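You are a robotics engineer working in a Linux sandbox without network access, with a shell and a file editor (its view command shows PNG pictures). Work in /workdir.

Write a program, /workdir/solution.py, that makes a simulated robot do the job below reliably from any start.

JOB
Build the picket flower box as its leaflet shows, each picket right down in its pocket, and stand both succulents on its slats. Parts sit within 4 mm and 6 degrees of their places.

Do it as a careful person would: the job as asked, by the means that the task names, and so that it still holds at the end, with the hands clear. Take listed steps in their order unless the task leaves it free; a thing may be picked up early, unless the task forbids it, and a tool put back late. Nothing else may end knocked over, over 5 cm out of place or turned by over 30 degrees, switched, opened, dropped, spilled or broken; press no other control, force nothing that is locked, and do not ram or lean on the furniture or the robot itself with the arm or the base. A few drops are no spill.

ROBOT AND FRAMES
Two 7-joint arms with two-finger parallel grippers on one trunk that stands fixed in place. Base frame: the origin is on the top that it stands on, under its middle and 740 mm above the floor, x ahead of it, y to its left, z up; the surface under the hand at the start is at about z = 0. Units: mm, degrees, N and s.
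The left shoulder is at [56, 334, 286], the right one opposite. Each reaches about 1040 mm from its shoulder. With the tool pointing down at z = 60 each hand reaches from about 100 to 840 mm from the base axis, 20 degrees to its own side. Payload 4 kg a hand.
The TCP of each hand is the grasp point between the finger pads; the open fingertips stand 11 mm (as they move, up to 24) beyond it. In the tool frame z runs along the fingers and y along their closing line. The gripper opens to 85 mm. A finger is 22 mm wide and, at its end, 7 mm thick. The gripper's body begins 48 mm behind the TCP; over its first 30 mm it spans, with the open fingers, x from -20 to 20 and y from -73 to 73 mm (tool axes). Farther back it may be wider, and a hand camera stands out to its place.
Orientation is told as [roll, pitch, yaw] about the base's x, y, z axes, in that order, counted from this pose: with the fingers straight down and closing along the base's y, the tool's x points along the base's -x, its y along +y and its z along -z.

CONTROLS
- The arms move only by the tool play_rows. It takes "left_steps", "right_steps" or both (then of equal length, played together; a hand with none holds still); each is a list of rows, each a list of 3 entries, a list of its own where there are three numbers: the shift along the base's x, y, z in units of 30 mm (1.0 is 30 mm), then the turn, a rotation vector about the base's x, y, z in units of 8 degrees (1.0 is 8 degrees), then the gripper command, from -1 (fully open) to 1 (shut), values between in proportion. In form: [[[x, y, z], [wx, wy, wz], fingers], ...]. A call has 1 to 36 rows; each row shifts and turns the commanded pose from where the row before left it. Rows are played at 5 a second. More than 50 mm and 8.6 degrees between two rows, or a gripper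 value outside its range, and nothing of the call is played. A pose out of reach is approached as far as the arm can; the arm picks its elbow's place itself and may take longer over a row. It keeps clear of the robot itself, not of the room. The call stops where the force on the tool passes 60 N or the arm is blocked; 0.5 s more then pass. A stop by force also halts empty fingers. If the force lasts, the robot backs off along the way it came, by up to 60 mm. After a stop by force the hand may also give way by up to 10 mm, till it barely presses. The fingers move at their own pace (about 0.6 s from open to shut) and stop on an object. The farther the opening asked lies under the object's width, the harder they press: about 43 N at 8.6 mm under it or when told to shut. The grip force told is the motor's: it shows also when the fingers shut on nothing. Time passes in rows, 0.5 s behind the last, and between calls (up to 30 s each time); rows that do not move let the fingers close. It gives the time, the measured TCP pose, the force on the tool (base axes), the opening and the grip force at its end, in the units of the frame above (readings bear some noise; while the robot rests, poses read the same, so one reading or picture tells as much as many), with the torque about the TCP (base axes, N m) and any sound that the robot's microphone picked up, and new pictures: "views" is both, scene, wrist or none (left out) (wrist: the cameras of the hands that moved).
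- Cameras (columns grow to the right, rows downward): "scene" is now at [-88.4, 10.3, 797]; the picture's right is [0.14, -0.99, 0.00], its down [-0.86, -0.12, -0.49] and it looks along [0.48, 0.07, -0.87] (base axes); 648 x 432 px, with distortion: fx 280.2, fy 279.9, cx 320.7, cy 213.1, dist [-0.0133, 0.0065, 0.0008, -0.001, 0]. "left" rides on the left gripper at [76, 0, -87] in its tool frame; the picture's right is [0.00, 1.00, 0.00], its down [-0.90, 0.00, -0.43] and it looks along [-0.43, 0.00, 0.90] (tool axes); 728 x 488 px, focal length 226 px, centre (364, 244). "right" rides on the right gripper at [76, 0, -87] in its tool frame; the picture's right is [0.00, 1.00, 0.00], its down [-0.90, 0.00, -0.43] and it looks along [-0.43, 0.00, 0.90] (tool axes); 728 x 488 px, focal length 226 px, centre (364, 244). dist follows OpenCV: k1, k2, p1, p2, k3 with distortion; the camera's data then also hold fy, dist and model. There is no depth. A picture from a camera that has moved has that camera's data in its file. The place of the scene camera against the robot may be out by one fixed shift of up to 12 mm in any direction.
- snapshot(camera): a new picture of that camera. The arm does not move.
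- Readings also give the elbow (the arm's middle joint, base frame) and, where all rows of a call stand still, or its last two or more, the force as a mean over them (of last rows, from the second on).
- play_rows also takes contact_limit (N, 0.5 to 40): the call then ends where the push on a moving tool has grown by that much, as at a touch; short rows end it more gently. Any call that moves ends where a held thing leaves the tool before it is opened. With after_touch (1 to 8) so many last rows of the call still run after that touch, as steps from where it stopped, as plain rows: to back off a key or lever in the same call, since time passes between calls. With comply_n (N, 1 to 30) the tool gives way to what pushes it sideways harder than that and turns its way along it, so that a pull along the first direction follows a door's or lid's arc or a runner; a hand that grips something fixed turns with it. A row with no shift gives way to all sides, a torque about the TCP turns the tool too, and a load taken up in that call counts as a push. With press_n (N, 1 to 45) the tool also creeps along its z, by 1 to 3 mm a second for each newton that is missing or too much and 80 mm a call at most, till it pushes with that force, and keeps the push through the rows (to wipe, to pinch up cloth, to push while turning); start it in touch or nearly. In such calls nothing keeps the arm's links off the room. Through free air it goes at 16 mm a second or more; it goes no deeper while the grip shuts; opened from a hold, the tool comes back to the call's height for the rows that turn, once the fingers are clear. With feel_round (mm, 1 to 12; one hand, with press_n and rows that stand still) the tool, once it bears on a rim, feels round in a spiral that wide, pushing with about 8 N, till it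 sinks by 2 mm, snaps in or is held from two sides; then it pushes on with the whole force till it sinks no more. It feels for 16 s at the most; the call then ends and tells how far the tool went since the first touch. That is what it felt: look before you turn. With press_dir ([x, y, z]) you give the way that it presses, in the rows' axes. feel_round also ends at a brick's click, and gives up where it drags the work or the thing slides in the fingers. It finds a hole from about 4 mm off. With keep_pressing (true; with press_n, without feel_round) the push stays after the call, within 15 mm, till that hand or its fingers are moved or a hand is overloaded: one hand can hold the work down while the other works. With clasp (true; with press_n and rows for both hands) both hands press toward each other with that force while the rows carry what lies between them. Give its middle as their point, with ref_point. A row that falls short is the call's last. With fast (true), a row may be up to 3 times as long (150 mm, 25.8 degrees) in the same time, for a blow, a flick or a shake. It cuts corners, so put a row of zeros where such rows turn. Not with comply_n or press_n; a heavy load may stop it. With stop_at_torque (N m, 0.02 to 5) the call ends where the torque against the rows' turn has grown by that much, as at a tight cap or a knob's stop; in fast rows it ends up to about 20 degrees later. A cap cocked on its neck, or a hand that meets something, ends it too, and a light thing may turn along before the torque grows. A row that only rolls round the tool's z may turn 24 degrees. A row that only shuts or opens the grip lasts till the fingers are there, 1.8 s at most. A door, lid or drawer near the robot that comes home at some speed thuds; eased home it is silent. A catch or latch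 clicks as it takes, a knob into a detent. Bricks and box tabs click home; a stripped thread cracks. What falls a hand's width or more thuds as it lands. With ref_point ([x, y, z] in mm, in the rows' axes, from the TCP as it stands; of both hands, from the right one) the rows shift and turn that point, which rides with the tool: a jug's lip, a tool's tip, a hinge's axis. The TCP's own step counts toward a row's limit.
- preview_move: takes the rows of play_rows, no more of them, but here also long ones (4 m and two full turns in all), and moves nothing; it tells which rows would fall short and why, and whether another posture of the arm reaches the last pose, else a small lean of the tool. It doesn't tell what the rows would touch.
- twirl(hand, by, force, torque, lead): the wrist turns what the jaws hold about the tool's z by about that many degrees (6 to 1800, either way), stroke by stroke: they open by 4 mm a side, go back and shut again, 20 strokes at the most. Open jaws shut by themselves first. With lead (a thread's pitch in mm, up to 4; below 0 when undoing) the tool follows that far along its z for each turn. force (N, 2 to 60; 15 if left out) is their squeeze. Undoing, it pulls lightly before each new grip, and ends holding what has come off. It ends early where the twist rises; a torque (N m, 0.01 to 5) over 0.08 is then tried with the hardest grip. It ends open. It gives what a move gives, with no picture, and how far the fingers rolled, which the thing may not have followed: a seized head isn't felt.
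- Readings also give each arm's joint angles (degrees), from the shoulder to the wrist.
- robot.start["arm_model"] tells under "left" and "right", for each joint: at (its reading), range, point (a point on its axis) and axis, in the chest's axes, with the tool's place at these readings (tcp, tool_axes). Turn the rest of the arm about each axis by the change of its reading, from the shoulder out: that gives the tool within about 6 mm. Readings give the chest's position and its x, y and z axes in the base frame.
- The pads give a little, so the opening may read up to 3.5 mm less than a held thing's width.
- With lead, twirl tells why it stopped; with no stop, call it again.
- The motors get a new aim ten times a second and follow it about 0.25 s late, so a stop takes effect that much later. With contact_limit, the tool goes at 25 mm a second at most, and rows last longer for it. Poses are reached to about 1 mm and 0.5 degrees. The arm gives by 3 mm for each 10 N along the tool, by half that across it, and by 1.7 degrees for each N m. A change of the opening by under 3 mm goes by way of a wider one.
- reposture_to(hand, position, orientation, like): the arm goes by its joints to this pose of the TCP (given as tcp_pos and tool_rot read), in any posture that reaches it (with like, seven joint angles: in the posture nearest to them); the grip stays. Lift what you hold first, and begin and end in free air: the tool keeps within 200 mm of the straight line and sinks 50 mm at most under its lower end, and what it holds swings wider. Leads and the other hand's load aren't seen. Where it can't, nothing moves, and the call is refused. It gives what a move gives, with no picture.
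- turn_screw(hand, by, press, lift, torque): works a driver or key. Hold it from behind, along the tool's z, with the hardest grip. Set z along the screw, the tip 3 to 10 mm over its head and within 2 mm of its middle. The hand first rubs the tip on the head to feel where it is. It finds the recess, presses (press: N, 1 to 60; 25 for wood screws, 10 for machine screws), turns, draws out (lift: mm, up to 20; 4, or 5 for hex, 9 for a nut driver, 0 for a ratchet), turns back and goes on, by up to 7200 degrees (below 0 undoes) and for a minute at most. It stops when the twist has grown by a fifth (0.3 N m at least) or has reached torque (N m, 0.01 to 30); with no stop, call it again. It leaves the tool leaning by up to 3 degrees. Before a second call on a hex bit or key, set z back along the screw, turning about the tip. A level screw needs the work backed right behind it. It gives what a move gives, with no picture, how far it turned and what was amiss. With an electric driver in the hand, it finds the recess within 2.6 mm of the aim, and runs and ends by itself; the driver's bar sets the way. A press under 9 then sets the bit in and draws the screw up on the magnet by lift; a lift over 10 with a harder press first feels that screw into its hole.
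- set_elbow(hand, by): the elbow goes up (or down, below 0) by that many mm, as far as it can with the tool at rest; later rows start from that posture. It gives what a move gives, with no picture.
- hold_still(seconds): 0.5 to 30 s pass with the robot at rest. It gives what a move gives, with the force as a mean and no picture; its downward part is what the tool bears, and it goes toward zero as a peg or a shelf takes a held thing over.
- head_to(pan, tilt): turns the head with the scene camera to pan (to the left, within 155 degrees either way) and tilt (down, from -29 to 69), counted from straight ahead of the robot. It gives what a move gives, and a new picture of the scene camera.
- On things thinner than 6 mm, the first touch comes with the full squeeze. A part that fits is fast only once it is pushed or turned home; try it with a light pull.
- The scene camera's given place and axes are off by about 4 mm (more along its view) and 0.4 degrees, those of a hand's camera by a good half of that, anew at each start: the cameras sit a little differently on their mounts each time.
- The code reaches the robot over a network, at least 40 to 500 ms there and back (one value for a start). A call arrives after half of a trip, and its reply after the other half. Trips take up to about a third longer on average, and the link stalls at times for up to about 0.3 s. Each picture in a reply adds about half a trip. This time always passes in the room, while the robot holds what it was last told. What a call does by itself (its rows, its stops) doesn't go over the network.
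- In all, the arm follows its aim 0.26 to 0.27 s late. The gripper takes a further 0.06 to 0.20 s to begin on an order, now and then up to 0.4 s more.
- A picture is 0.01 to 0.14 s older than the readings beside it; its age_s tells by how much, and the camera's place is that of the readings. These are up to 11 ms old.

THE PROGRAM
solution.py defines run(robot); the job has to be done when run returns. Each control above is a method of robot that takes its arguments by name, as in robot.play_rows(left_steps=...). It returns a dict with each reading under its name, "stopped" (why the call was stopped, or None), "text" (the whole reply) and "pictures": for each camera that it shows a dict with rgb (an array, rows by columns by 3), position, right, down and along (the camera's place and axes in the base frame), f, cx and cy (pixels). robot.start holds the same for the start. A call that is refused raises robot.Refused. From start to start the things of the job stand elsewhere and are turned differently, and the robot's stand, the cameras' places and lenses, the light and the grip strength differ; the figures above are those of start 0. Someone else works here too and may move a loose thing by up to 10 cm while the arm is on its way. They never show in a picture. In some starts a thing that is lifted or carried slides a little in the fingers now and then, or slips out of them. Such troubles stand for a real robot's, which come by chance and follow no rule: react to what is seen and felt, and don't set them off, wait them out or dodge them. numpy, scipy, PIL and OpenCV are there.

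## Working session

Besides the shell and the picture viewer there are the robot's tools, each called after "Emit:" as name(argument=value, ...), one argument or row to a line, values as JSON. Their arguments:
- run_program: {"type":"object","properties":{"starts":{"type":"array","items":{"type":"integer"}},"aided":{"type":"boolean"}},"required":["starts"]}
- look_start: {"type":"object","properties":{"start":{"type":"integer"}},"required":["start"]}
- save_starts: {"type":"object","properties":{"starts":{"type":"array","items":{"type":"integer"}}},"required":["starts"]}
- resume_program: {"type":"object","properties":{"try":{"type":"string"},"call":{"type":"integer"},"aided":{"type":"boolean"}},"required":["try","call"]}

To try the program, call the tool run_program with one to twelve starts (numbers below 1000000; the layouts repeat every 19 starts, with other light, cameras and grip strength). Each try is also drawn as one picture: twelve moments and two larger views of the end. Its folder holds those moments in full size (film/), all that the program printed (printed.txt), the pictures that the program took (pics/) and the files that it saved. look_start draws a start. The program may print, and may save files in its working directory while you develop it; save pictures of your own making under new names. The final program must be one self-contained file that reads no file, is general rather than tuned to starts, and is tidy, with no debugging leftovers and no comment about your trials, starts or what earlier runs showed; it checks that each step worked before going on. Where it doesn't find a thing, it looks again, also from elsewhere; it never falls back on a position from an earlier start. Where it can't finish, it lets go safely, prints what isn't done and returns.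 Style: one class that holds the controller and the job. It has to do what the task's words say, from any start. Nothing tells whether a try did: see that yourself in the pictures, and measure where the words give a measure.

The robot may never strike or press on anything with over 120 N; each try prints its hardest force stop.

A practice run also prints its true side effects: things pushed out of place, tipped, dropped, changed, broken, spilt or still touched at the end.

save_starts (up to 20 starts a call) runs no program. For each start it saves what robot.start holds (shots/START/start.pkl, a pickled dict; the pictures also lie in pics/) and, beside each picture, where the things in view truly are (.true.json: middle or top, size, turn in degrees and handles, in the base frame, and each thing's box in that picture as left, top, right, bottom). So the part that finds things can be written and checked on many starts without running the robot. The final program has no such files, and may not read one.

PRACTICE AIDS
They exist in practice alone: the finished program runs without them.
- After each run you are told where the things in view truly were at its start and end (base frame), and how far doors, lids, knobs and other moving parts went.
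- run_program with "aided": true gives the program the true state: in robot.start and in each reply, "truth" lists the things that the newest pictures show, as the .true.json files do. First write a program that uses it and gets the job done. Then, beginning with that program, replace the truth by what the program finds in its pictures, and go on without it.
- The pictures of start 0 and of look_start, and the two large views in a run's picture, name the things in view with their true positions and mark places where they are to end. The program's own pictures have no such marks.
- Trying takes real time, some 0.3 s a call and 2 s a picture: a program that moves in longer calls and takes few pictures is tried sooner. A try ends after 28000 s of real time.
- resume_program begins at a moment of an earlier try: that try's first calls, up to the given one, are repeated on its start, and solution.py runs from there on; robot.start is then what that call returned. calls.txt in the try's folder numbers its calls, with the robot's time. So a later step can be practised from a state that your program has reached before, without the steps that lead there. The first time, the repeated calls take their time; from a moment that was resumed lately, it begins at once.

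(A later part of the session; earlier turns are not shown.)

```bash
cd /workdir; sed -n 1,460p src/d_job.py
```

```text
# ---------------------------------------------------------------- the controller and the job

# Likely errors of a pose (x, y, z, then the turns about them), by the way in which the part rests.
LEVEL, ROUND = (4, 4, 0, 0, 0, 4), (4, 4, 0, 0, 0, 0)
SLOTTED, TUMBLED = (1.5, 1.5, 0, 1.5, 1.5, 0.7), (4, 4, 4, 4, 4, 4)
# Where a part is tried, one after the other, when it meets a rim: along it, across it, and turned.
TRIALS = ((0, 0, 0), (0, 0, 0), (0, 0, 0), (1.2, 0, 0), (-1.2, 0, 0), (0, 1.2, 0), (0, -1.2, 0), (0, 0, 0.9),
          (2.4, 0, 0), (-2.4, 0, 0), (0, 0, -0.9), (1.2, 1.2, 0), (-1.2, -1.2, 0), (1.2, -1.2, 0), (-1.2, 1.2, 0))
TOLERANCE = {**dict.fromkeys(KINDS, 3.0), "pot": 2.5}
NAMES = {"green": "green picket", "pine": "pine picket", "white": "white picket", "slat": "slat", "pot": "succulent"}


class FlowerBox:
    """Drives the robot and does the job. Poses are kept in the coordinates of the box's frame.

    A step that fails raises RuntimeError; the job then lets go, looks again and tries anew.
    """

    def __init__(self, robot):
        self.robot = robot
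        self.troubles = (RuntimeError, ValueError, robot.Refused)
        self.state = robot.start
        self.site = {}  # the frame's pose in the base frame, as each camera and its arm measure it
        self.mount = {camera: np.eye(4) for camera in (*SIDE, "scene")}
        self.wood = {}  # the frame's colour in each camera
        self.opening = dict.fromkeys(SIDE, FULL_OPENING)
        self.fixed = BENCH + MODELS["frame"]["bodies"] + SURROUNDINGS
        self.seats = leaflet_seats()
        self.parts = []
        self.hand = None  # the hand that is out of its parking place
        self.held = None  # the part in that hand
        self.in_hand = np.eye(4)
        self.way_back = []  # the last way that a hand took, backwards
        self.setbacks = []  # hands with tool poses at which taking or putting a part has failed

    # ------------------------------------------------------------ what is where

    def tool(self, hand):
        pose = shift(*self.state[hand + "_tcp_pos"])
        pose[:3, :3] = Rotation.from_euler("xyz", self.state[hand + "_tool_rot"], degrees=True).as_matrix()
        return inv(self.site[hand]) @ pose @ DOWN

    def gap(self, hand):
        return self.state[hand + "_finger_gap"]

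    def room(self, hand, tool):
        return joint_room(hand, self.site[hand] @ tool)

    def arm(self, hand):
        """Solids of an arm as it stands: its four links, then the gripper."""
        site, tool = self.site[hand], self.tool(hand)
        ends = moved(inv(site), arm_line(hand, site @ tool, self.state[hand + "_elbow"]))
        return [tube(a, b) for a, b in zip(ends, ends[1:])] + posed(gripper(round(self.gap(hand))), tool)

    def solids(self, but=None):
        """Everything on the table, except for the given part and the one in the hand."""
        return self.fixed + [body for part in self.parts if part is not but and part is not self.held
                             and not part["lost"] for body in solids_of(part["kind"], part["pose"])]

    def obstacles(self, hand, but=None):
        """What a hand must keep off, and the same in stacked form for its arm; the other hand is parked."""
        other = OTHER[hand]
        site, parked = self.site[other], self.parking(other)
        ends = moved(inv(site), arm_line(other, site @ parked, posture(other, site @ parked)[1]))
        foot = moved(inv(self.site[hand]), [SHOULDER[hand] * (1, 1, 0), SHOULDER[hand]])
        bodies = self.solids(but) + [tube(a, b) for a, b in zip(ends, ends[1:])] + posed(gripper(85), parked)
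        return bodies + [tube(*foot)], stacked(bodies)

    def clearance(self, hand, tool, opening, obstacles, limit=8.0):
        """Least distance of a gripper from the obstacles; negative too where its arm comes near them."""
        site = self.site[hand]
        ends = moved(inv(site), arm_line(hand, site @ tool, posture(hand, site @ tool)[1]))
        line = np.vstack([along(a, b, 35.0) for a, b in zip(ends[1:], ends[2:])] + [ends[2:]])
        shape = gripper_stack(round(opening))
        play = np.where(np.linalg.norm(line - tool[:3, 3], axis=1) < WRIST_TO_TCP + 1, 6, 20)
        if (distances(line, obstacles[1]) < LINK_RADIUS + play).any() \
                or crowds_column(moved(site @ tool, shape["points"])):
            return -1.0
        return gap_between(shape, tool, obstacles[0], limit)

    def parking(self, hand):
        pose = self.site[hand] @ shift(y=440 * SIDE[hand])
        return inv(self.site[hand]) @ shift(340, pose[1, 3], 340) @ spin("z", 180) @ DOWN

    # ------------------------------------------------------------ moving

    def follow(self, hand, poses, **options):
        """Moves a hand through poses and lets it settle. Tells whether it ended at a touch."""
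        finger = 1 - 2 * self.opening[hand] / FULL_OPENING
        path = [self.site[hand] @ pose for pose in (self.tool(hand), *poses)]
        rows = [[((b[:3, 3] - a[:3, 3]) / 30).tolist(), (turn_between(a, b) / 8).tolist(), finger]
                for a, b in zip(path, path[1:] + path[-1:] * 2)]
        rows.append(rows[-1])
        for first in range(0, len(rows), 36):
            self.state = self.robot.play_rows(**{hand + "_steps": rows[first:first + 36]}, **options)
            stopped = self.state["stopped"]
            if self.held and self.gap(hand) < self.held["width"] - 6:
                self.held.update(pose=self.tool(hand) @ self.in_hand, lost=True)
                self.held = None
                raise RuntimeError("the part slipped out of the fingers")
            if stopped and "contact_limit" in options:
                return True
            if stopped:
                raise RuntimeError("the arm was stopped: " + str(stopped))
        if np.linalg.norm((self.site[hand] @ self.tool(hand) - path[-1])[:3, 3]) > 12:
            raise RuntimeError("the arm fell short of its aim")
        return False

    def glide(self, hand, target, step=20.0, **options):
        return self.follow(hand, paced(straight(self.tool(hand), target), step), **options)

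    def lift(self, hand, height, step=20.0, **options):
        return self.glide(hand, shift(z=height) @ self.tool(hand), step, **options)

    def aim(self, hand, target, point=(0, 0, 0), tolerance=0.35):
        """Goes to a pose and corrects until a point of the tool frame stands true."""
        for _ in range(5):
            tool = self.tool(hand)
            error = moved(target, point) - moved(tool, point)
            askew = np.abs(turn_between(tool, target)).max() > 0.55
            if not askew and np.abs(error[:2]).max() < tolerance and abs(error[2]) < max(tolerance, 1):
                return
            gain = 0.6 if np.linalg.norm(error) < 1.5 else 1.0
            self.glide(hand, target if askew else shift(*gain * error) @ tool, 10.0)

    def set_fingers(self, hand, opening):
        self.opening[hand] = opening
        self.follow(hand, [self.tool(hand)])

    def route(self, hand, start, target, opening, obstacles, load=None):
        """The lowest free way between two poses: straight up, across by an even turn of the joints, straight down.

        load is the kind of a held part with its pose in the hand. Gives the way up and the rest, or None.
        """
        site, shape = self.site[hand], gripper_stack(round(opening))["points"]
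        if load:
            shape = np.vstack([shape, moved(load[1], MODELS[load[0]]["stack"]["points"])])

        def is_free(tool, margin):
            return self.clearance(hand, tool, opening, obstacles, margin + 1) > margin and not (
                load and gap_between(MODELS[load[0]]["stack"], tool @ load[1], obstacles[0], margin + 5) < margin + 4)

        for margin in (14.0, 6.0):
            high = [start, target]
            for height in range(100, 341, 20):
                raised = [shift(z=max(0.0, height - moved(pose, shape)[:, 2].min())) @ pose for pose in (start, target)]
                high = [new if self.room(hand, new) > margin / 2 - 11 else old for new, old in zip(raised, high)]
                first, last = (posture(hand, site @ pose)[0] for pose in high)
                across = paced(lambda share: inv(site) @ tool_at(hand, first + share * (last - first)), 30.0)
                if all(is_free(tool, margin) for tool in high + across):
                    return paced(straight(start, high[0]), 25.0), across + paced(straight(high[1], target), 25.0)
        return None

    def travel(self, hand, target, opening=None):
        """Takes a hand to a pose, after the other one has made way."""
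        if self.hand not in (None, hand):
            self.park()
        self.hand = hand
        way = self.route(hand, self.tool(hand), target, self.gap(hand) if opening is None else opening,
                         self.obstacles(hand), self.held and (self.held["kind"], self.in_hand))
        if not way and self.way_back and not self.held:
            self.retreat(hand)
            return self.travel(hand, target, opening)
        if not way:
            raise RuntimeError("no free way for the " + hand + " hand")
        self.way_back = way[1][::-1]
        if opening is not None:
            self.opening[hand] = min(self.opening[hand], opening)
        self.follow(hand, way[0])
        if abs(self.state[hand + "_joint angles"][2]) > 50 and self.tool(hand)[2, 3] > 250 and not self.held:
            self.reposture(hand, self.tool(hand))
        if opening is not None:
            self.opening[hand] = opening
        self.follow(hand, way[1])

    def retreat(self, hand):
        """Takes an empty hand back along the way it came."""
        way, self.way_back = self.way_back, []
        nearest = np.argmin([np.abs((pose - self.tool(hand))[:3] * (100, 100, 100, 1)).sum() for pose in way])
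        self.follow(hand, paced(straight(self.tool(hand), way[nearest]), 20.0) + way[nearest:])

    def park(self):
        if self.hand:
            self.travel(self.hand, self.parking(self.hand), FULL_OPENING)
            if abs(self.state[self.hand + "_joint angles"][2]) > 30:
                self.reposture(self.hand, self.parking(self.hand))
            self.hand, self.way_back = None, []

    def reposture(self, hand, target):
        """Goes to a pose in free air by the joints, so that the elbow ends up high."""
        pose = self.site[hand] @ target
        angles = Rotation.from_matrix((pose @ DOWN)[:3, :3]).as_euler("xyz", degrees=True)
        self.state = self.robot.reposture_to(hand=hand, position=pose[:3, 3].tolist(), orientation=angles.tolist(),
                                             like=posture(hand, pose)[0].tolist())

    # ------------------------------------------------------------ seeing

    def look(self, camera):
        """A new view from a camera, posed in the frame's coordinates."""
        screens = [body for hand in SIDE for body in self.arm(hand)[:1 if hand == camera else None]]
        if camera in SIDE:
            screens += posed(gripper(round(self.gap(camera)))[:-3], self.tool(camera))
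        view = make_view(self.robot.snapshot(camera=camera)["pictures"][camera], screens)
        view["pose"] = inv(self.site[camera]) @ view["given"] @ self.mount[camera]
        view["wood"] = self.wood.get(camera)
        return view

    def look_down(self, point, height=290.0, hand=None, yaws=range(0, 360, 30)):
        """A picture from a hand's camera held right over a point, in a list that is empty if none gets there."""
        options = []
        for candidate, yaw in itertools.product([hand] if hand else SIDE, yaws):
            tool = shift(point[0], point[1], height) @ spin("z", yaw) @ DOWN @ shift(x=-60)
            room = self.room(candidate, tool)
            if room > 0:
                span = np.linalg.norm(moved(self.site[candidate], tool[:3, 3]) - SHOULDER[candidate])
                options.append((span / 10 - min(room, 25) - 15 * (candidate == self.hand), candidate, tool))
        for _, candidate, tool in sorted(options, key=lambda option: option[0]):
            if self.route(candidate, self.parking(candidate), tool, FULL_OPENING, self.obstacles(candidate)) \
                    and self.clearance(candidate, tool, FULL_OPENING, self.obstacles(candidate), 20.0) >= 20:
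                self.travel(candidate, tool, FULL_OPENING)
                return [self.look(candidate)]
        return []

    def find_bench(self):
        """Finds the board and the frame on it with the head's camera."""
        seeds = grid_poses([np.eye(4)], np.arange(150, 500, 10), np.arange(-320, 321, 10), np.arange(-32, 33, 4))
        for pan, tilt in ((0, 60), (20, 55), (-20, 55), (0, 45)):
            self.state = self.robot.head_to(pan=pan, tilt=tilt)
            view = make_view(self.robot.snapshot(camera="scene")["pictures"]["scene"])
            for pose in locate(MODELS["board"], seeds, [view], (5, 5, 0, 0, 0, 2))[:4]:
                pose, support, seen = fit(MODELS["frame"], pose, [view], [], (8, 8, 8, 0, 0, 2),
                                          reaches=(3, 2, 1.5, 1.5))
                wood = np.median(skin_colours(view, MODELS["frame"], pose, []), axis=0)
                board = np.median(skin_colours(view, MODELS["board"], pose, []), axis=0)
                if support > 0.7 and seen > 0.5 and (wood - board) @ (1, -1, 0) > 0.08:
                    self.site = {"scene": pose, **dict.fromkeys(SIDE, shift(z=-pose[2, 3]) @ pose)}
                    self.wood["scene"] = wood
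                    return
        raise RuntimeError("the frame was not found")

    def find_leaflet(self):
        """Adds the leaflet, which stands behind the board, and the head's post to what must not be touched."""
        seeds = grid_poses([np.eye(4)], np.arange(310, 350, 5), np.arange(-300, 301, 5), np.arange(-6, 7, 2))
        pose = locate(MODELS["leaflet"], seeds, [self.look("scene")], (2, 3, 0, 0, 0, 1))[0]
        post = posed([turned([(50, 0), (50, 900)], spacing=30.0)], inv(self.site["scene"]))
        self.fixed = self.fixed + solids_of("leaflet", shift(BOARD_X[1] + 108, pose[1, 3])) + post

    def calibrate(self, hand):
        """Measures the frame and the mount of a hand's camera, from views a quarter turn apart."""
        frame, views = MODELS["frame"], []
        seeds = grid_poses([np.eye(4)], np.arange(-36, 37, 3), np.arange(-36, 37, 3), np.arange(-4, 5, 2))
        for height, yaw in ((230, 0), (190, 90), (190, 180), (210, 135), (190, 45)):
            self.travel(hand, shift(z=height) @ spin("z", yaw * SIDE[hand]) @ DOWN @ shift(x=-15), FULL_OPENING)
            views.append(self.look(hand))
            if len(views) < 3:
                continue
            fits = []
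            for pose in locate(frame, seeds, views, (1.5, 1.5, 0, 0, 0, 1)):
                copies = [dict(view) for view in views]
                fits.append((*fit(frame, pose, copies, [], (5, 5, 0, 0, 0, 2), reaches=(5, 4, 3, 2, 1.5, 1.5),
                                  camera_spread=(2, 2, 4, 0.3, 0.3, 0.3)), copies))
            pose, support, _, fitted = max(fits, key=lambda result: result[1])
            if support > 0.97 - 0.04 * len(views):
                self.mount[hand] = inv(fitted[0]["given"]) @ self.site[hand] @ fitted[0]["pose"]
                self.site[hand] = self.site[hand] @ pose
                self.wood[hand] = np.median(np.vstack([skin_colours(view, frame, pose, []) for view in fitted]), axis=0)
                return [{**view, "pose": inv(pose) @ view["pose"], "wood": self.wood[hand]} for view in fitted]
        raise RuntimeError("the " + hand + " camera did not find the frame")

    def track_frame(self, view):
        """Corrects where the frame is taken to be; it has a little play on the board."""
        parts = [body for part in self.parts if not part["lost"] for body in solids_of(part["kind"], part["pose"])]
        pose, support, seen = fit(MODELS["frame"], np.eye(4), [view], parts, (0.5, 0.5, 0, 0, 0, 0.2),
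                                  reaches=(2.5, 1.5, 1.5))
        if support > 0.7 and seen > 0.15:
            pose = straight(np.eye(4), pose)(0.6)
            self.site = {camera: site @ pose for camera, site in self.site.items()}
            view["pose"] = inv(pose) @ view["pose"]

    def track_load(self, hand, view):
        """Corrects the held part's pose in the fingers, where it may have slid. A height just felt counts for more."""
        kind, tool = self.held["kind"], self.tool(hand)
        pose = tool @ self.in_hand
        if self.held["width"] == PICKET_THICKNESS:
            if self.in_hand[2, 2] < -0.75:
                seen = picket_ends(kind, pose, view, tool, 0.12 if self.held["felt"] else 0.02)
                pose = seen if np.linalg.norm((seen - pose)[:3, 3]) > 3 else straight(pose, seen)(0.5)
            pose = fit(MODELS[kind], pose, [view], [], (0, 0.3, 0, 0, 0, 0), tool, (2, 1.5))[0]
        else:
            thing = MODELS["slat core" if kind == "slat" else kind]
            if kind == "slat":
                thing = {**thing, "edges": thing["edges"][on_outline(thing["edges"], moved(inv(self.in_hand), CAMERA))]}
            fits = []
            for slide, x in itertools.product((0, 4, 8, 12), (0, -5, 5)):
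                seen, support, _ = fit(thing, shift(z=-slide) @ tool @ shift(x) @ self.in_hand, [view], [],
                                       (1.5, 0.3, 1.5, 0, 2, 0.2), tool)
                step = (seen - pose)[:3, 3]
                cost = 0.025 * np.linalg.norm(step[:2]) + (0.05 if self.held["felt"] else 0.01) * abs(step[2])
                if support > 0.5:
                    fits.append((support - cost + (0.6 * rim_contrast(view, seen) if kind == "pot" else 0), seen))
            seen = max(fits, key=lambda result: result[0], default=(0, pose))[1]
            slight = kind == "pot" and np.linalg.norm((seen - pose)[:3, 3]) < 3
            pose = straight(pose, seen)(0.6) if slight else seen
        self.in_hand = inv(tool) @ pose
        self.held.update(pose=pose, felt=False)

    def spot(self, kind, views, families, but=None):
        """The likeliest new part of a kind in the views, or None; families holds seed poses with their spread."""
        thing, others, hits = MODELS[kind], self.solids(but), []
        whole, maps = stacked(others), evidence(thing, views, others)
        for seeds, spread in families:
            wide = len(seeds) > 1 and spread != SLOTTED
            if wide:
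                seeds = seeds[tinted(middle_of(kind, seeds), maps, 41 if kind == "pot" else 5)]
            if wide or len(seeds) > 1:
                seeds = seeds[distances(middle_of(kind, seeds), whole) > 3]
            for seed in search(thing, seeds, maps, np.multiply(spread, 1.2)) if wide and len(seeds) else seeds:
                pose, support, tint = match(kind, seed, spread, views, others)
                if support < 0.55 or tint < 0.3 or overlaps(kind, pose, whole):
                    continue
                mark = support + merit_of(thing, pose[None], maps, 400)[0]
                if mark > (0.6 if not wide else 1.05 if kind in PICKET_LENGTH else 0.8):
                    odds = 0.1 * (spread == SLOTTED) if spread != TUMBLED else \
                        -0.15 if is_propped(kind, pose, others) else -0.5
                    hits.append({"mark": mark + odds, "edges": support + 0.3 * odds,
                                 "seed": seed, "pose": pose, "spread": spread})
        if not hits:
            return None
        best = max(hits, key=lambda hit: hit["mark"])
        # Colour is weak in shade, so the edges decide among the fits to one and the same part.
        rivals = [hit for hit in hits
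                  if np.linalg.norm(middle_of(kind, hit["pose"]) - middle_of(kind, best["pose"])) < 7]
        best = max(rivals, key=lambda hit: hit["edges"] + 0.1 * hit["mark"])
        if kind == "slat" and best["pose"][2, 2] < -0.1:
            best["pose"] = best["pose"] @ shift(z=SLAT_THICKNESS) @ spin("x", 180)
        return {"kind": kind, "lost": False, "seat": None, **{key: best[key] for key in ("pose", "seed", "spread")}}

    def resting_places(self, kind, centre, radius, but=None):
        """Seed poses of a part that stands in a slot or pocket, or rests on something level, near a point."""
        xs, ys = (np.arange(max(c - radius, low + 20), min(c + radius, high - 20), 8.0)
                  for c, (low, high) in zip(centre, (TABLE_X, TABLE_Y)))
        families, ground = [], relief(self.solids(but))
        for attitude in resting(kind):
            upright_pot = kind == "pot" and lean(attitude) < 1
            seeds = grid_poses([attitude], xs, ys, [0] if upright_pot else range(0, 180 if kind == "slat" else 360, 12))
            heights = ground(middle_of(kind, seeds))
            seeds[:, 2, 3] += heights
            families.append((seeds[heights < 85], ROUND if upright_pot else LEVEL))
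        if kind != "pot":
            slots = [place for place in self.seats if place["depth"] and (place["kind"] == "slat") == (kind == "slat")]
            families.append((np.array([slot["pose"] for slot in slots + rack_seats(kind) * (kind != "slat")]), SLOTTED))
        return families

    def tumbled_places(self, kind, centre, but):
        """Seed poses of a part that lies anyhow on other things, near a point."""
        count, points = 200000, MODELS[kind]["edges"][:50, :3]
        seeds = np.tile(np.eye(4), (count, 1, 1))
        seeds[:, :3, :3] = Rotation.random(count, random_state=2).as_matrix()
        seeds[:, :2, 3] = centre[:2] + np.random.default_rng(2).normal(0, 75, (count, 2)) \
            - middle_of(kind, seeds)[:, :2]
        ground = relief(self.solids(but))
        for batch in np.array_split(seeds, 20):
            spots = points @ batch[:, :3, :3].transpose(0, 2, 1) + batch[:, None, :3, 3]
            batch[:, 2, 3] = np.quantile(ground(spots) - spots[..., 2], 0.94, axis=1)
        return [(seeds[middle_of(kind, seeds)[:, 2] < 190], TUMBLED)]

    def survey(self):
        """Calibrates both hands and takes stock of all the parts."""
        views = []
        for hand in ("right", "left"):
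            views += self.calibrate(hand)[1:2]
            views += self.look_down((40, 320 * SIDE[hand]), hand=hand, yaws=[-90 * SIDE[hand]])
        self.park()
        views.append(self.look("scene"))
        for kind in sorted((place["kind"] for place in self.seats), key=KINDS.index):
            families = [(np.array([slot["pose"] for slot in rack_seats(kind)]), SLOTTED)] if kind in PICKET_LENGTH \
                else self.resting_places(kind, (0, 0), 700)
            self.parts.append(self.spot(kind, views, families) or missing(kind))

    def hunt(self, part):
        """Looks for a lost part from four sides, first where it was last, then all over the table."""
        kind = part["kind"]
        last = middle_of(kind, part["pose"])[:2]
        regions = np.array([(0, 0), (0, -380), (0, 380), (-200, -180), (-200, 180)])
        for centre in [last, *regions[np.linalg.norm(regions - last, axis=1) > 10]]:
            views = []
            for offset in ((-70, 90), (70, 90), (70, -90), (-70, -90), (0, 0)):
                views += self.look_down(centre + offset) if len(views) < 4 else []
            families = self.resting_places(kind, centre, 240, part) + self.tumbled_places(kind, centre, part)
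            found = len(views) > 1 and self.spot(kind, views, families, part)
            if found:
                part.update(found)
                return
        self.parts = [other for other in self.parts if other is not part]
        raise RuntimeError("a " + NAMES[kind] + " was not found")

    def confirm(self, part, views):
        """Measures a part anew. Tells whether it is still about where it was; else it counts as lost."""
        kind, before, spread = part["kind"], part["pose"], part["spread"]
        start = part["seed"] if spread == SLOTTED else before
        families = [(start[None], spread)]
        if spread in (LEVEL, ROUND):
            families += self.resting_places(kind, middle_of(kind, before)[:2], 130, part)
        found = self.spot(kind, views, families, part)
        if not found or not self.is_at(found, before, 6.0, 8.0):
            pose, support, tint = match(kind, start, spread, views, self.solids(part))
            if support > (0.72 if kind == "pot" else 0.82) and tint > 0.25:
                found = {"pose": pose, "lost": False}
        part.update(found or {"lost": True})
        part["lost"] = part["lost"] or not self.is_at(part, before, 6.0, 8.0)
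        return not part["lost"]

    @staticmethod
    def is_at(part, pose, distance, angle):
        kind = part["kind"]
        askew = np.degrees(np.arccos(np.clip(part["pose"][:3, 2] @ pose[:3, 2], -1, 1))) if kind == "pot" else \
            min(np.linalg.norm(turn_between(part["pose"], pose @ twin)) for twin in SYMMETRIES[kind])
        return np.linalg.norm(middle_of(kind, part["pose"]) - middle_of(kind, pose)) < distance and askew < angle

    # ------------------------------------------------------------ planning

    @staticmethod
    def way_out(tool):
        """The direction nearest to straight up in which the fingers slide off what lies between them."""
        way = UP - tool[:3, 1] * tool[2, 1]
        return way / np.linalg.norm(way)

    def stances(self, hand, kind, pose, grip):
        """Tool poses within the arm's reach that hold a part at a pose by a grip, the easiest first."""
        out = []
        for twin in SYMMETRIES[kind]:
            tool = pose @ twin @ grip["pose"]
            if tool[2, 2] > -0.1 or abs(tool[2, 1]) > 0.6:
                continue
            room = self.room(hand, tool)
            if room > 0 and min(self.room(hand, shift(z=z) @ tool) for z in (70, 150)) > -2:
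                span = np.linalg.norm(moved(self.site[hand], tool[:3, 3]) - SHOULDER[hand])
                failures = sum(which == hand and np.abs((failed - tool)[:3] * (40, 40, 40, 1)).max() < 14
                               for which, failed in self.setbacks)
                out.append((0.8 * lean(tool) + 100 * abs(tool[2, 1]) + 1.5 * max(0, 15 - room) + 0.04 * span
                            + 30 * failures ** 2, tool))
        return sorted(out, key=lambda stance: stance[0])

    def free_stance(self, hand, stances, width, obstacles):
        """The best of the stances that open fingers can enter and leave: its cost, tool pose and opening."""
        best = None
        for cost, tool in stances:
            if best and cost > best[0]:
                break
            for play, penalty in ((18, 0), (9, 12)):
                least = 6.0
                for out, opening in ((0, width), *((out, width + play) for out in (0, 12, 25, 40, 60, 85, 110, 140))):
                    at = shift(*out * self.way_out(tool)) @ tool
                    least = min(least, self.clearance(hand, at, opening, obstacles, 6.0))
                    if least < 1.0:
                        break
                total = cost + penalty + 5 * (6 - least)
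                if least >= 1.0 and (not best or total < best[0]):
                    best = (total, tool, width + play)
```

```bash
cd /workdir; sed -n 461,910p src/d_job.py; cat dev/tail.py
```

```text
        return best

    def show_pose(self, part, place, target):
        """Where a carried part is measured before it goes down: over bare board, and above what stands near."""
        height = place["depth"] + 24
        if place["aside"].any():
            near = [body["high"][2] for body in self.solids(part) if body["high"][2] < 250
                    and (np.abs((body["low"] + body["high"])[:2] / 2 - target[:2, 3]) < 75).all()]
            height = max([height, *(top + 22 - target[2, 3] for top in near)])
        return shift(*place["aside"] + height * UP) @ target

    def transfer(self, part, start, place, memo):
        """The best way for one hand to take a part from a pose to a seat, or None."""
        kind, options, best = part["kind"], [], None

        def recall(work, hand, index, pose):
            key = (work, hand, index, pose.tobytes())
            if key not in memo:
                grip = GRIPS[kind][index]
                if hand not in memo:
                    memo[hand] = self.obstacles(hand, part)
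                memo[key] = self.stances(hand, kind, pose, grip) if work == "reach" else \
                    self.free_stance(hand, recall("reach", hand, index, pose), grip["width"], memo[hand])
            return memo[key]

        for hand, (index, grip) in itertools.product(SIDE, enumerate(GRIPS[kind])):
            take = (grip["exact"] or not place["depth"]) and recall("reach", hand, index, start)
            leave = take and recall("reach", hand, index, place["pose"])
            if leave:
                extra = grip["cost"] + 4 * (hand != self.hand)
                options.append((extra + take[0][0] + leave[0][0], extra, hand, index))
        for least, extra, hand, index in sorted(options):
            if best and least > best["cost"]:
                break
            take = recall("free", hand, index, start)
            leave = take and recall("free", hand, index, place["pose"])
            if not leave or (best and extra + take[0] + leave[0] >= best["cost"]):
                continue
            grip, width = inv(start) @ take[1], GRIPS[kind][index]["width"]
            target = leave[1] @ inv(grip)
            show = self.show_pose(part, place, target) @ grip
            over = self.over({**part, "pose": start}, *take[1:])
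            if self.room(hand, show) > -2 and self.route(hand, self.parking(hand), over, take[2], memo[hand]) \
                    and self.route(hand, take[1], show, width, memo[hand], (kind, inv(grip))):
                best = {"cost": extra + take[0] + leave[0], "part": part, "hand": hand, "grip": grip, "width": width,
                        "opening": take[2], "release": leave[2], "place": place, "target": target}
        return best

    def free_spots(self, part, attitude, yaws, count):
        """Seats for a part on the board or the table, well clear of all else and spread out, the nearest first."""
        kind, standing = part["kind"], [body for body in self.solids(part) if body["high"][2] > BOARD_TOP]
        poses = grid_poses([attitude], np.arange(-170, 171, 48), np.arange(-560, 561, 40), yaws)
        poses = poses[np.argsort(np.linalg.norm(middle_of(kind, poses)[:, :2] - middle_of(kind, part["pose"])[:2]
                                                - (120, 0), axis=1), kind="stable")]
        spots, stack = [], MODELS[kind]["stack"]
        for pose in poses:
            points = moved(pose, stack["points"][::10])
            if on_board(points, -10).all():
                pose = shift(z=BOARD_TOP) @ pose
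            elif on_board(points, 25).any():
                continue
            apart = all(np.linalg.norm((pose - spot["pose"])[:3, 3]) > (60 if kind == "pot" else 130)
                        or np.abs(pose - spot["pose"])[:3, :3].max() > 0.1 for spot in spots)
            if apart and gap_between(stack, pose, standing, 36.0) > 35:
                spots.append(seat(kind, pose))
            if len(spots) == count:
                break
        return spots

    def stages(self, part):
        """Lists of seats where a part can be put down the right way up, the safest first."""
        kind = part["kind"]
        if kind == "pot":
            return [self.free_spots(part, resting(kind)[0], [0], 10)]
        others = stacked(self.solids(part))
        slots = [slot for slot in rack_seats(kind) if kind != "slat" and not overlaps(kind, slot["pose"], others)]
        return [slots, self.free_spots(part, resting(kind)[0], range(0, 180, 45), 32)]

    def detour(self, part, place):
        """The first of several moves that take a part to its seat by way of other places, or None."""
        memo, stages = {}, self.stages(part)

        def first_move(start, spots, goes_on):
            moves = filter(None, (self.transfer(part, start, spot, memo) for spot in spots))
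            return next((move for move in sorted(moves, key=lambda move: move["cost"])
                         if goes_on(move["place"]["pose"])), None)

        def via_stage(start):
            moves = (first_move(start, spots, lambda pose: self.transfer(part, pose, place, memo)) for spots in stages)
            return next(filter(None, moves), None)

        moves = (first_move(part["pose"], self.free_spots(part, attitude, range(0, 360, 45), 40), via_stage)
                 for attitude in resting(part["kind"])[1:])
        return via_stage(part["pose"]) or next(filter(None, moves), None)

    # ------------------------------------------------------------ handling

    def over(self, part, tool, opening):
        """The pose on the way out from a grip at which the fingers have just left the part."""
        way = self.way_out(tool)
        top = moved(part["pose"], MODELS[part["kind"]]["stack"]["points"])[:, 2].max()
        tips = moved(tool, gripper_stack(round(opening))["points"])[:, 2].min()
        return shift(*way * min(130.0, (top + 18 - tips) / way[2])) @ tool

    def pick(self, move):
        """Takes a part after a last look at it. Tells whether it did; the part may have been moved."""
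        part, hand, opening = move["part"], move["hand"], move["opening"]
        planned = part["pose"] @ move["grip"]
        self.travel(hand, self.over(part, planned, opening), opening)
        if not self.confirm(part, [self.look(hand)]):
            return False
        tool = min((part["pose"] @ twin @ move["grip"] for twin in SYMMETRIES[part["kind"]]),
                   key=lambda tool: np.linalg.norm(turn_between(tool, planned)))
        if self.clearance(hand, tool, opening, self.obstacles(hand, part)) < 0.3:
            return False
        self.aim(hand, self.over(part, tool, opening), tolerance=1.5)
        if self.glide(hand, tool, 4.0, contact_limit=6):
            part["lost"] = True
            raise RuntimeError("the fingers met something on the way down")
        self.aim(hand, tool, tolerance=0.6)
        self.set_fingers(hand, 0.0)
        if not -4.5 < self.gap(hand) - move["width"] < 2.5:
            part["lost"] = True
            self.set_fingers(hand, opening)
            raise RuntimeError("the fingers did not close on the part")
        error = inv(tool) @ self.tool(hand)
        self.in_hand = inv(shift(error[0, 3], 0, error[2, 3]) @ spin("y", turn_between(np.eye(4), error)[1])) \
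            @ inv(tool) @ part["pose"]
        part.update(width=move["width"], seat=None, felt=False)
        self.held = part
        in_frame = (np.abs(part["pose"][:2, 3]) < (85, 114)).all()
        if self.lift(hand, 48 if part["spread"] == SLOTTED else 15, 5.0, contact_limit=5 if in_frame else 20):
            self.release(hand, opening)
            raise RuntimeError("the part is stuck")
        return True

    def sink(self, hand, target, height, step, limit):
        """Lowers the held part to a height over its target, or to a touch; gives the height it came to."""
        def above():
            return (self.tool(hand) @ self.in_hand - target)[2, 3]
        self.lift(hand, height - above(), step, contact_limit=limit)
        return above()

    def measure(self, hand, show, with_frame=True):
        """Carries the held part to a pose and looks how it sits in the fingers."""
        self.travel(hand, show @ inv(self.in_hand))
        view = self.look(hand)
        self.track_load(hand, view)
        if with_frame:
            self.track_frame(view)

    def can_hold(self, hand, pose):
        """Whether the hand can bring the held part to a pose."""
        tool = pose @ inv(self.in_hand)
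        return self.room(hand, tool) > -4 and self.clearance(hand, tool, self.gap(hand), self.obstacles(hand)) >= 0

    def note_touch(self, hand, surplus):
        """Takes in that the held part touched down while it was thought to be that much higher."""
        tool = self.tool(hand)
        self.in_hand = inv(tool) @ shift(z=-surplus) @ tool @ self.in_hand
        self.held["felt"] = True

    def put(self, hand, place, target):
        """Brings the held part down into a seat, by sight and by touch. Tells whether it is to be let go there."""
        as_taken = self.in_hand
        step = self.set_down if not place["depth"] else self.lay_in if place["kind"] == "slat" else self.slot_in
        for attempt, (x, y, yaw) in enumerate(TRIALS if place["depth"] else TRIALS[:3]):
            show = self.show_pose(self.held, place, target)
            self.measure(hand, self.plain_ground(hand, show) if step == self.lay_in else show,
                         attempt or step != self.slot_in)
            if step == self.slot_in and attempt % 5 == 2:
                self.in_hand = as_taken @ shift(0, *(inv(as_taken) @ self.in_hand)[1:3, 3])
            if not self.can_hold(hand, target):
                return False
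            if step(hand, place, target @ shift(x, y) @ spin("z", yaw), attempt):
                return True
        return False

    def set_down(self, hand, place, target, attempt):
        """Lowers the held part on to a level surface; a touch at the wrong height shows that it sits otherwise."""
        self.aim(hand, shift(z=12) @ target @ inv(self.in_hand), self.in_hand[:3, 3], 0.7)
        height = self.sink(hand, target, -12, 1.2, 4)
        self.note_touch(hand, height)
        return abs(height) < 3 + 2.5 * attempt

    def slot_in(self, hand, place, target, attempt):
        """Lowers the held picket into a slot or pocket, keeping off the pocket's high inner wall at first."""
        depth, point = place["depth"], self.in_hand[:3, 3]
        away = np.sign(place["aside"]) * (depth == POCKET_RIM - POCKET_FLOOR)
        tool = shift(*-away * (0.7 if attempt else 0.2)) @ target @ inv(self.in_hand)
        for start, end, offset, tolerance, step in (((self.tool(hand) - tool)[2, 3], depth + 13, 1.5, 1.0, 5.0),
                                                    (depth + 13, depth + 5, 1.7, 0.7, 3.0),
                                                    (depth + 4, depth - 14, 0.0, 0.35, 1.2)):
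            self.aim(hand, shift(*offset * away + start * UP) @ tool, point, tolerance)
            height = self.sink(hand, target, end, step, 5)
            if self.state["stopped"] and height > depth - 12:
                if height < depth + 7 or attempt % 2:
                    self.note_touch(hand, height - depth)
                return False
        self.sink(hand, target, 6, 5.0, 12)
        height = self.sink(hand, target, -14, 1.2, 4)
        for _ in range(3):
            if height > 6:
                height = self.sink(hand, target, -14, 1.2, 12)
        return height < 12 or self.lift(hand, depth + 10 - height, 3.0, contact_limit=4)

    def plain_ground(self, hand, show):
        """The pose nearest to the given one at which the camera sees an end of the held slat against a plain ground."""
        eye = moved(inv(self.in_hand), CAMERA)
        end = np.sign(self.in_hand[0, 0]) * SLAT_LENGTH / 2
        sight = moved(self.in_hand, (end, 0, SLAT_THICKNESS)) - CAMERA
        marks = [(x + (end if sight[0] < 0.35 * sight[2] else -end), y, 7) for x in (-12, 0, 12) for y in (-6, 6)]
        for offset in (0, 15, -15, 30, -30, 45, -45, 60, -60):
            pose = show @ shift(offset)
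            rays = moved(pose, marks) - moved(pose, eye)
            if np.ptp(rays[:, 2] * first_hit(moved(pose, eye), rays, self.solids())) < 1 and self.can_hold(hand, pose) \
                    and gap_between(MODELS["slat"]["stack"], pose, self.solids()) > 15:
                return pose
        return show

    def lay_in(self, hand, place, target, attempt):
        """Lays the held slat into its notches; a press on the rims beside them first levels it and tells its height."""
        rims = shift(6 * np.sign(target[0, 3]), 0, place["depth"]) @ target
        self.aim(hand, shift(z=14) @ rims @ inv(self.in_hand), tolerance=1.5)
        surprise = abs(self.sink(hand, rims, -13, 1.5, 10))
        if surprise > 11:
            return False
        tool = self.tool(hand)
        pose, pads = tool @ self.in_hand, shift(*moved(inv(self.in_hand), (0, 0, 12)))
        pose = pose @ pads @ spin("y", np.degrees(np.arcsin(pose[2, 0]))) @ inv(pads)
        self.in_hand = inv(tool) @ shift(z=rims[2, 3] - pose[2, 3]) @ pose
        self.lift(hand, 4, 5.0)
        if surprise > 3.5 and attempt % 2 == 0:
            return False
        self.aim(hand, shift(z=place["depth"] + 3) @ target @ inv(self.in_hand), self.in_hand[:3, 3])
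        height = self.sink(hand, target, -5, 1.2, 6)
        if 2 <= height < 6 and self.slide_home(hand, target[:3, 0]):
            height = self.sink(hand, target, -5, 1.2, 6)
        return abs(height) < 2

    def slide_home(self, hand, way):
        """Slides a slat that has only one end in its notch until that end meets the wall. Tells whether it did."""
        way = way * (1 if np.cross(self.state[hand + "_torque"], UP) @ way > 0 else -1)
        self.lift(hand, 1.0)
        return any(self.glide(hand, shift(*reach * way) @ self.tool(hand), 0.6, contact_limit=3) for reach in (7, -15))

    def release(self, hand, opening):
        """Lets go of the held part and draws the fingers off it."""
        part, self.held = self.held, None
        part["pose"] = self.tool(hand) @ self.in_hand
        self.set_fingers(hand, opening)
        self.glide(hand, self.over(part, self.tool(hand), opening), 10.0)

    def carry_out(self, move):
        """Picks, puts down, lets go and checks by sight where the part has come to rest."""
        part, hand, place = move["part"], move["hand"], move["place"]
        self.setbacks.append((hand, part["pose"] @ move["grip"]))
        if not self.pick(move):
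            return
        self.setbacks[-1] = (hand, move["target"] @ move["grip"])
        if not self.put(hand, place, move["target"]):
            raise RuntimeError("the part did not go into its place")
        self.setbacks.pop()
        self.release(hand, move["release"])
        part.update(pose=move["target"], seed=move["target"], spread=SLOTTED if place["depth"] else
                    ROUND if part["kind"] == "pot" and lean(move["target"]) < 1 else LEVEL)
        if any(place is final for final in self.seats):
            part["seat"] = place
            self.inspect([part], hand)
        else:
            self.confirm(part, [self.look(hand)])

    def inspect(self, parts, hand):
        """Looks into the box. A part stays counted as placed only if a view shows it in its seat."""
        for point, yaws in (((0, 0), (180, 0)), ((0, 50), (90, 60, 120)), ((0, -50), (270, 240, 300))):
            views = self.look_down(point, 270.0, hand, yaws) if parts else []
            if views:
                self.track_frame(views[0])
                parts = [part for part in parts if not self.is_seated(part, views)]
        for part in parts:
            part.update(seat=None, lost=True)

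    def is_seated(self, part, views):
        """Whether the views fit a part in its seat, and better than one that stands a little beside or above it."""
        kind, pose, others = part["kind"], part["seat"]["pose"], self.solids(part)
        if kind == "pot":
            spread, rivals = ROUND, [spin("z", angle)[:3, 0] * 4 for angle in range(0, 360, 90)]
        else:
            spread, rivals = (1.5, 1.5, 1.5, 1.5, 1.5, 1), [6 * UP, 12 * UP] * (kind != "slat")
        fits = [match(kind, shift(*offset) @ pose, spread, views, others) for offset in [0 * UP, *rivals]]
        marks = [support + 0.1 * self.is_at({"kind": kind, "pose": seen}, pose, 3.0, 4.0) for seen, support, _ in fits]
        seen, support, tint = fits[np.argmax(marks)]
        return support > (0.77 if kind == "slat" else 0.62) and tint > 0.25 \
            and self.is_at({"kind": kind, "pose": seen}, pose, TOLERANCE[kind], 2.0 if kind == "slat" else 4.0)

    def rub(self, part, point, ways):
        """Presses shut fingertips on a part at a point and slides them to offsets from it; tells whether it could."""
        above = np.array([*point[:2], 300.0])
        top = above - 300 * UP * first_hit(above, [-300 * UP], solids_of(part["kind"], part["pose"]))[0]
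        ends, options = [0 * UP, *ways], []
        for hand, yaw, tilt in itertools.product(SIDE, range(0, 360, 30), (0, -15, 15, -30, 30)):
            tool = shift(*top) @ spin("z", yaw) @ DOWN @ spin("y", tilt) @ shift(z=-fingertip(0))
            if min(self.room(hand, shift(*end + z * UP) @ tool) for end in ends for z in (0, 120)) > 0:
                span = np.linalg.norm(moved(self.site[hand], top) - SHOULDER[hand])
                options.append((abs(tilt) + 0.02 * span, hand, tool))
        obstacles = {hand: self.obstacles(hand, part) for hand in SIDE}
        for _, hand, tool in sorted(options, key=lambda option: option[0]):
            if all(self.clearance(hand, shift(*end + z * UP) @ tool, 0, obstacles[hand]) > 2
                   for end in ends for z in (0, 30, 60, 100, 140)):
                self.travel(hand, shift(z=30) @ tool, 0.0)
                part["lost"] = True
                if self.lift(hand, -38, 2.0, contact_limit=4):
                    stops = [shift(*end) @ self.tool(hand) for end in ends]
                    strokes = [pose for a, b in zip(stops, stops[1:]) for pose in paced(straight(a, b), 3.0)]
                    self.follow(hand, stops[:1] * 8 + strokes, press_n=8, press_dir=[0, 0, -1])
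                self.lift(hand, 60)
                return True
        return False

    def settle(self, part):
        """Slides a slat that rides on the edges of its notches down into them. Tells whether it was tried."""
        if not any(place["kind"] == part["kind"] == "slat" and self.is_at(part, place["pose"], 8.0, 28.0)
                   for place in self.seats):
            return False
        high_end = max(moved(part["pose"], [(55 * end, 0, SLAT_THICKNESS) for end in BOTH]), key=lambda end: end[2])
        downhill = np.sign(part["pose"][0, 2])
        return self.rub(part, high_end, np.array([(4, 0, 0), (6, 4, 0), (8, -4, 0)]) * (downhill, 1, 1))

    def drag(self, part):
        """Slides a part that the fingers can't get round into the open; a slat on its edge is rolled over that way."""
        kind, pose = part["kind"], part["pose"]
        others = [body for body in self.solids(part) if body["high"][2] > pose[2, 3] + 2] \
            + [self.arm(hand)[0] for hand in SIDE]

        def gap_after(way):
            return gap_between(MODELS[kind]["stack"], shift(*way) @ pose, others, 60.0)

        now, on_edge = gap_after(0 * UP), kind == "slat" and lean(pose) > 45
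        ways = [length * spin("z", angle)[:3, 0] for length in (25, 45) for angle in range(0, 360, 30)]
        ways = [way for way in ways if (abs(way @ pose[:3, 0]) < 15 if on_edge else now < 60)]
        for way in sorted(ways, key=lambda way: 0.3 * np.linalg.norm(way) - min(gap_after(way), now + 30)):
            if min(gap_after(share * way) for share in (0.3, 0.6, 1)) >= min(now, 5.0) - 1 \
                    and self.rub(part, middle_of(kind, pose), [way]):
                return
        part["lost"] = True
        raise RuntimeError("the " + NAMES[kind] + " can't be reached")

    def recover(self):
        """After a failed step: puts down what the hand holds, opens it and raises it."""
        hand, part = self.hand, self.held
        if part:
            self.lift(hand, 50, 5.0, contact_limit=15)
            kind, obstacles = part["kind"], self.obstacles(hand)
            for places in self.stages(part) + [self.free_spots(part, attitude, range(0, 360, 45), 24)
                                               for attitude in resting(kind)[1:]]:
                for place, twin in itertools.product(places, SYMMETRIES[kind]):
                    tool = shift(z=8) @ place["pose"] @ twin @ inv(self.in_hand)
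                    if self.room(hand, tool) > 5 and tool[2, 2] < -0.3 \
                            and self.free_stance(hand, [(0, tool)], part["width"], obstacles):
                        if self.put(hand, place, place["pose"] @ twin) or not place["depth"]:
                            return self.let_go()
                        break
            self.let_go()
        elif hand and self.tool(hand)[2, 3] < 220:
            self.set_fingers(hand, max(self.opening[hand], min(FULL_OPENING, self.gap(hand) + 10)))
            self.lift(hand, 40, 5.0, contact_limit=15)

    def let_go(self):
        """Lowers the held part, if there is one, on to what lies under it; it has to be looked for again."""
        if self.held:
            self.held["lost"] = True
            self.lift(self.hand, -self.tool(self.hand)[2, 3], 2.5, contact_limit=4)
            self.release(self.hand, self.gap(self.hand) + 10)

    # ------------------------------------------------------------ the job

    def is_filled(self, place):
        return any(part["seat"] is place for part in self.parts)

    def advance(self, place):
        """Makes one move towards filling a seat."""
        kind = place["kind"]
        for part in [part for part in self.parts if part["lost"]]:
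            self.hunt(part)
            for other in self.seats:
                if other["kind"] == part["kind"] and self.is_at(part, other["pose"], TOLERANCE[other["kind"]], 2.0):
                    part.update(seat=other, pose=other["pose"])
        if self.is_filled(place):
            return
        loose = [part for part in self.parts if part["kind"] == kind and not part["seat"]]
        if not loose:
            self.parts.append(missing(kind))
            return
        inside = [part for part in loose if (np.abs(middle_of(kind, part["pose"])[:2]) < (110, 140)).all()]
        tumbled = [part for part in loose if part["spread"] == TUMBLED]
        for group in [inside] if inside else [tumbled, loose]:
            moves = [self.transfer(part, part["pose"], place, {}) for part in group]
            move = min(filter(None, moves), default=None, key=lambda move: move["cost"]
                       + 0.05 * np.linalg.norm((move["part"]["pose"] - place["pose"])[:3, 3]))
            move = move or next(filter(None, (self.detour(part, place) for part in group)), None)
            if move:
                return self.carry_out(move)
        stuck = (inside or tumbled or loose)[0]
        if not self.settle(stuck):
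            self.drag(stuck)

    def fill(self, place):
        for _ in range(16):
            if self.is_filled(place):
                return
            try:
                if self.held:
                    self.recover()
                self.advance(place)
            except self.troubles:
                with contextlib.suppress(*self.troubles):
                    self.recover()
        if not self.is_filled(place):
            raise RuntimeError("a " + NAMES[place["kind"]] + " could not be put in its place")

    def prepare(self):
        """Finds the bench and brings both arms to their parking places, elbows up."""
        self.find_bench()
        for hand in SIDE:
            base = self.site[hand] @ self.tool(hand)
            self.glide(hand, shift(min(0, 440 - base[0, 3]), 0, max(0, 370 - base[2, 3])) @ self.tool(hand))
            self.reposture(hand, self.parking(hand))
        self.find_leaflet()

    def run(self):
        try:
            self.prepare()
            self.survey()
            for place in self.seats:
                self.fill(place)
            self.inspect([part for part in self.parts if part["seat"]], self.hand)
            for place in self.seats:
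                self.fill(place)
        except self.troubles as trouble:
            print("Stopped early:", trouble)
        for step in (self.let_go, self.park):
            with contextlib.suppress(*self.troubles):
                step()
        for place in self.seats:
            if not self.is_filled(place):
                print("Not done: the %s at x %.0f, y %.0f of the frame" % (NAMES[place["kind"]], *place["pose"][:2, 3]))


def run(robot):
    FlowerBox(robot).run()


# ================================================================ DEV ONLY
import re as _re, pickle, time, traceback, copy
np.set_printoptions(suppress=True, precision=1, linewidth=220)
LOG, TRACE, SHORT = [], [], []
def _six(p): return np.r_[p[:3,3],Rotation.from_matrix(p[:3,:3]).as_rotvec(degrees=True)].round(1)
def _fmt(x):
    if isinstance(x,np.ndarray): return str(_six(x)) if x.shape==(4,4) else str(x) if x.size<10 else 'arr'
    if isinstance(x,dict):
        if 'image' in x: return 'view%d'%x.get('n',-1)
        if 'grip' in x: return 'move(%s %s cost %.0f grip %s open %.0f/%.0f to %s)'%(x['hand'],_fmt(x['part']),x['cost'],_fmt(inv(x['grip'])),x['opening'],x['release'],_fmt(x['target']))
        if 'lost' in x: return '<%s %s %s%s%s>'%(x['kind'],_fmt(x['pose']),{LEVEL:'L',ROUND:'R',SLOTTED:'S',TUMBLED:'T'}.get(x.get('spread')),' LOST'*bool(x['lost']),' seated'*bool(x['seat']))
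        if 'depth' in x: return 'seat(%s %s)'%(x['kind'],x['pose'][:3,3])
        return '{..}'
    if isinstance(x,(list,tuple)): return '['+', '.join(map(_fmt,x))+']' if len(x)<7 else '[%d]'%len(x)
    if isinstance(x,float): return '%.2f'%x
    return str(x)
class Proxy:
    def __init__(s,r): s.r=r; s.Refused=r.Refused; s.start=r.start; s.n=0; s.truth=None
    def __getattr__(s,name):
        f=getattr(s.r,name)
        def g(**k):
            s.n+=1
            st=f(**k)
            if 'text' in st and name!='snapshot':
                extra=[l for l in st['text'].split('\n') if not l.startswith(('left_','right_','clock','chest','head','left joints','right joints','scene','truth'))]
                extra=[l[:150] for l in extra if l.strip()]
                if extra: TRACE.append('        !! %d %s %s'%(s.n,name,extra))
                if st['stopped'] and 'contact_limit' not in k: SHORT.append('%d STOP %s'%(s.n,str(st['stopped'])[:90]))
            if name=='snapshot': s.truth=st.get('truth'); s.pic=st['pictures'][k['camera']]
            return st
        return g
DEPTH=[0]
def _trace(name,after=None):
    f=getattr(FlowerBox,name)
    def g(s,*a,**k):
        TRACE.append('  '*DEPTH[0]+'%d %s(%s)'%(s.robot.n,name,', '.join(map(_fmt,a))));at=len(TRACE)-1;DEPTH[0]+=1;t=time.process_time()
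        try: r=f(s,*a,**k)
        except Exception as e:
            TRACE[at]+=' RAISED %s'%e
            if not getattr(e,'told',0): e.told=1; SHORT.append('%d %s RAISED %s'%(s.robot.n,name,str(e)[:140]))
            raise
        finally: DEPTH[0]-=1
        t=time.process_time()-t
        TRACE[at]+=' -> %s %s%s'%(_fmt(r),after(s,a,r) if after else '',' cpu%.0f'%t if t>3 else '')
        if name in('hunt','drag','detour','settle') or (name in('pick','put','is_seated') and not r): SHORT.append(_re.sub(r'\s+',' ',TRACE[at])[:130])
        return r
    setattr(FlowerBox,name,g)
_look=FlowerBox.look
def look(s,cam):
    v=_look(s,cam);v['n']=len(LOG);p=dict(s.robot.pic);p['rgb']=cv2.imencode('.png',p['rgb'])[1]
    LOG.append(dict(cam=cam,call=s.robot.n,pic=p,truth=s.robot.truth,st={k:x for k,x in s.state.items() if k not in('pictures','truth')},
        job=copy.deepcopy({k:x for k,x in s.__dict__.items() if k not in('robot','state','fixed','troubles')}),extra=s.fixed[-2:]))
    return v
FlowerBox.look=look
_q=lambda s,a,r:'q'+str(np.round(s.state[a[0]+'_joint angles']).astype(int))
for _n,_a in dict(find_bench=None,calibrate=lambda s,a,r:_fmt([s.site[a[0]],s.mount[a[0]]]),survey=None,spot=None,plain_ground=None,lay_in=lambda s,a,r:_fmt(s.in_hand),hunt=lambda s,a,r:_fmt(a[0]),
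    confirm=lambda s,a,r:_fmt(a[0]),inspect=None,is_seated=None,pick=lambda s,a,r:'gap %.1f'%s.gap(a[0]['hand']),put=None,release=None,drag=lambda s,a,r:_fmt(a[0]),settle=None,rub=None,detour=None,recover=None,fill=None,
    travel=_q,reposture=_q,track_load=lambda s,a,r:_fmt(s.in_hand),track_frame=lambda s,a,r:_fmt(s.site['left']),
    sink=lambda s,a,r:'off %s F %s T %s'%((s.tool(a[0])@s.in_hand-a[1])[:2,3],s.state[a[0]+'_contact_force'],s.state[a[0]+'_torque'])).items(): _trace(_n,_a)
_match=match
def match(kind,pose,spread,views,others):
    r=_match(kind,pose,spread,views,others)
    if r[1]>0.55: TRACE.append('  '*DEPTH[0]+'judge(%s %s) %s %.2f %.2f'%(kind,[v.get('n') for v in views],_fmt(r[0]),r[1],r[2]))
    return r
def run(robot):
    job=FlowerBox(Proxy(robot))
    try:
        SCRIPT(job)
    except Exception:
        SHORT.append(traceback.format_exc()[-900:])
    finally:
        with contextlib.suppress(Exception): job.look('scene')
        pickle.dump(LOG,open('log.pkl','wb')); open('trace.txt','w').write('\n'.join(TRACE))
        print('\n'.join(SHORT[:14])); print('calls',job.robot.n,'clock',job.state['clock'],'probes',sum('track_load' in t for t in TRACE))
def SCRIPT(job): job.run()
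```

```bash
cd /workdir; cp solution.py dev/final_v1.py; md5sum solution.py; grep -nE "open\(|pickle|truth|np\.load|imread|imwrite|DEV" solution.py; python -m pyflakes solution.py 2>&1 | head; awk 'length>120' solution.py | wc -l
```

```text
7627608c8c98435e0f9d703f3739ab62  solution.py
python3.13: No module named pyflakes
0
```

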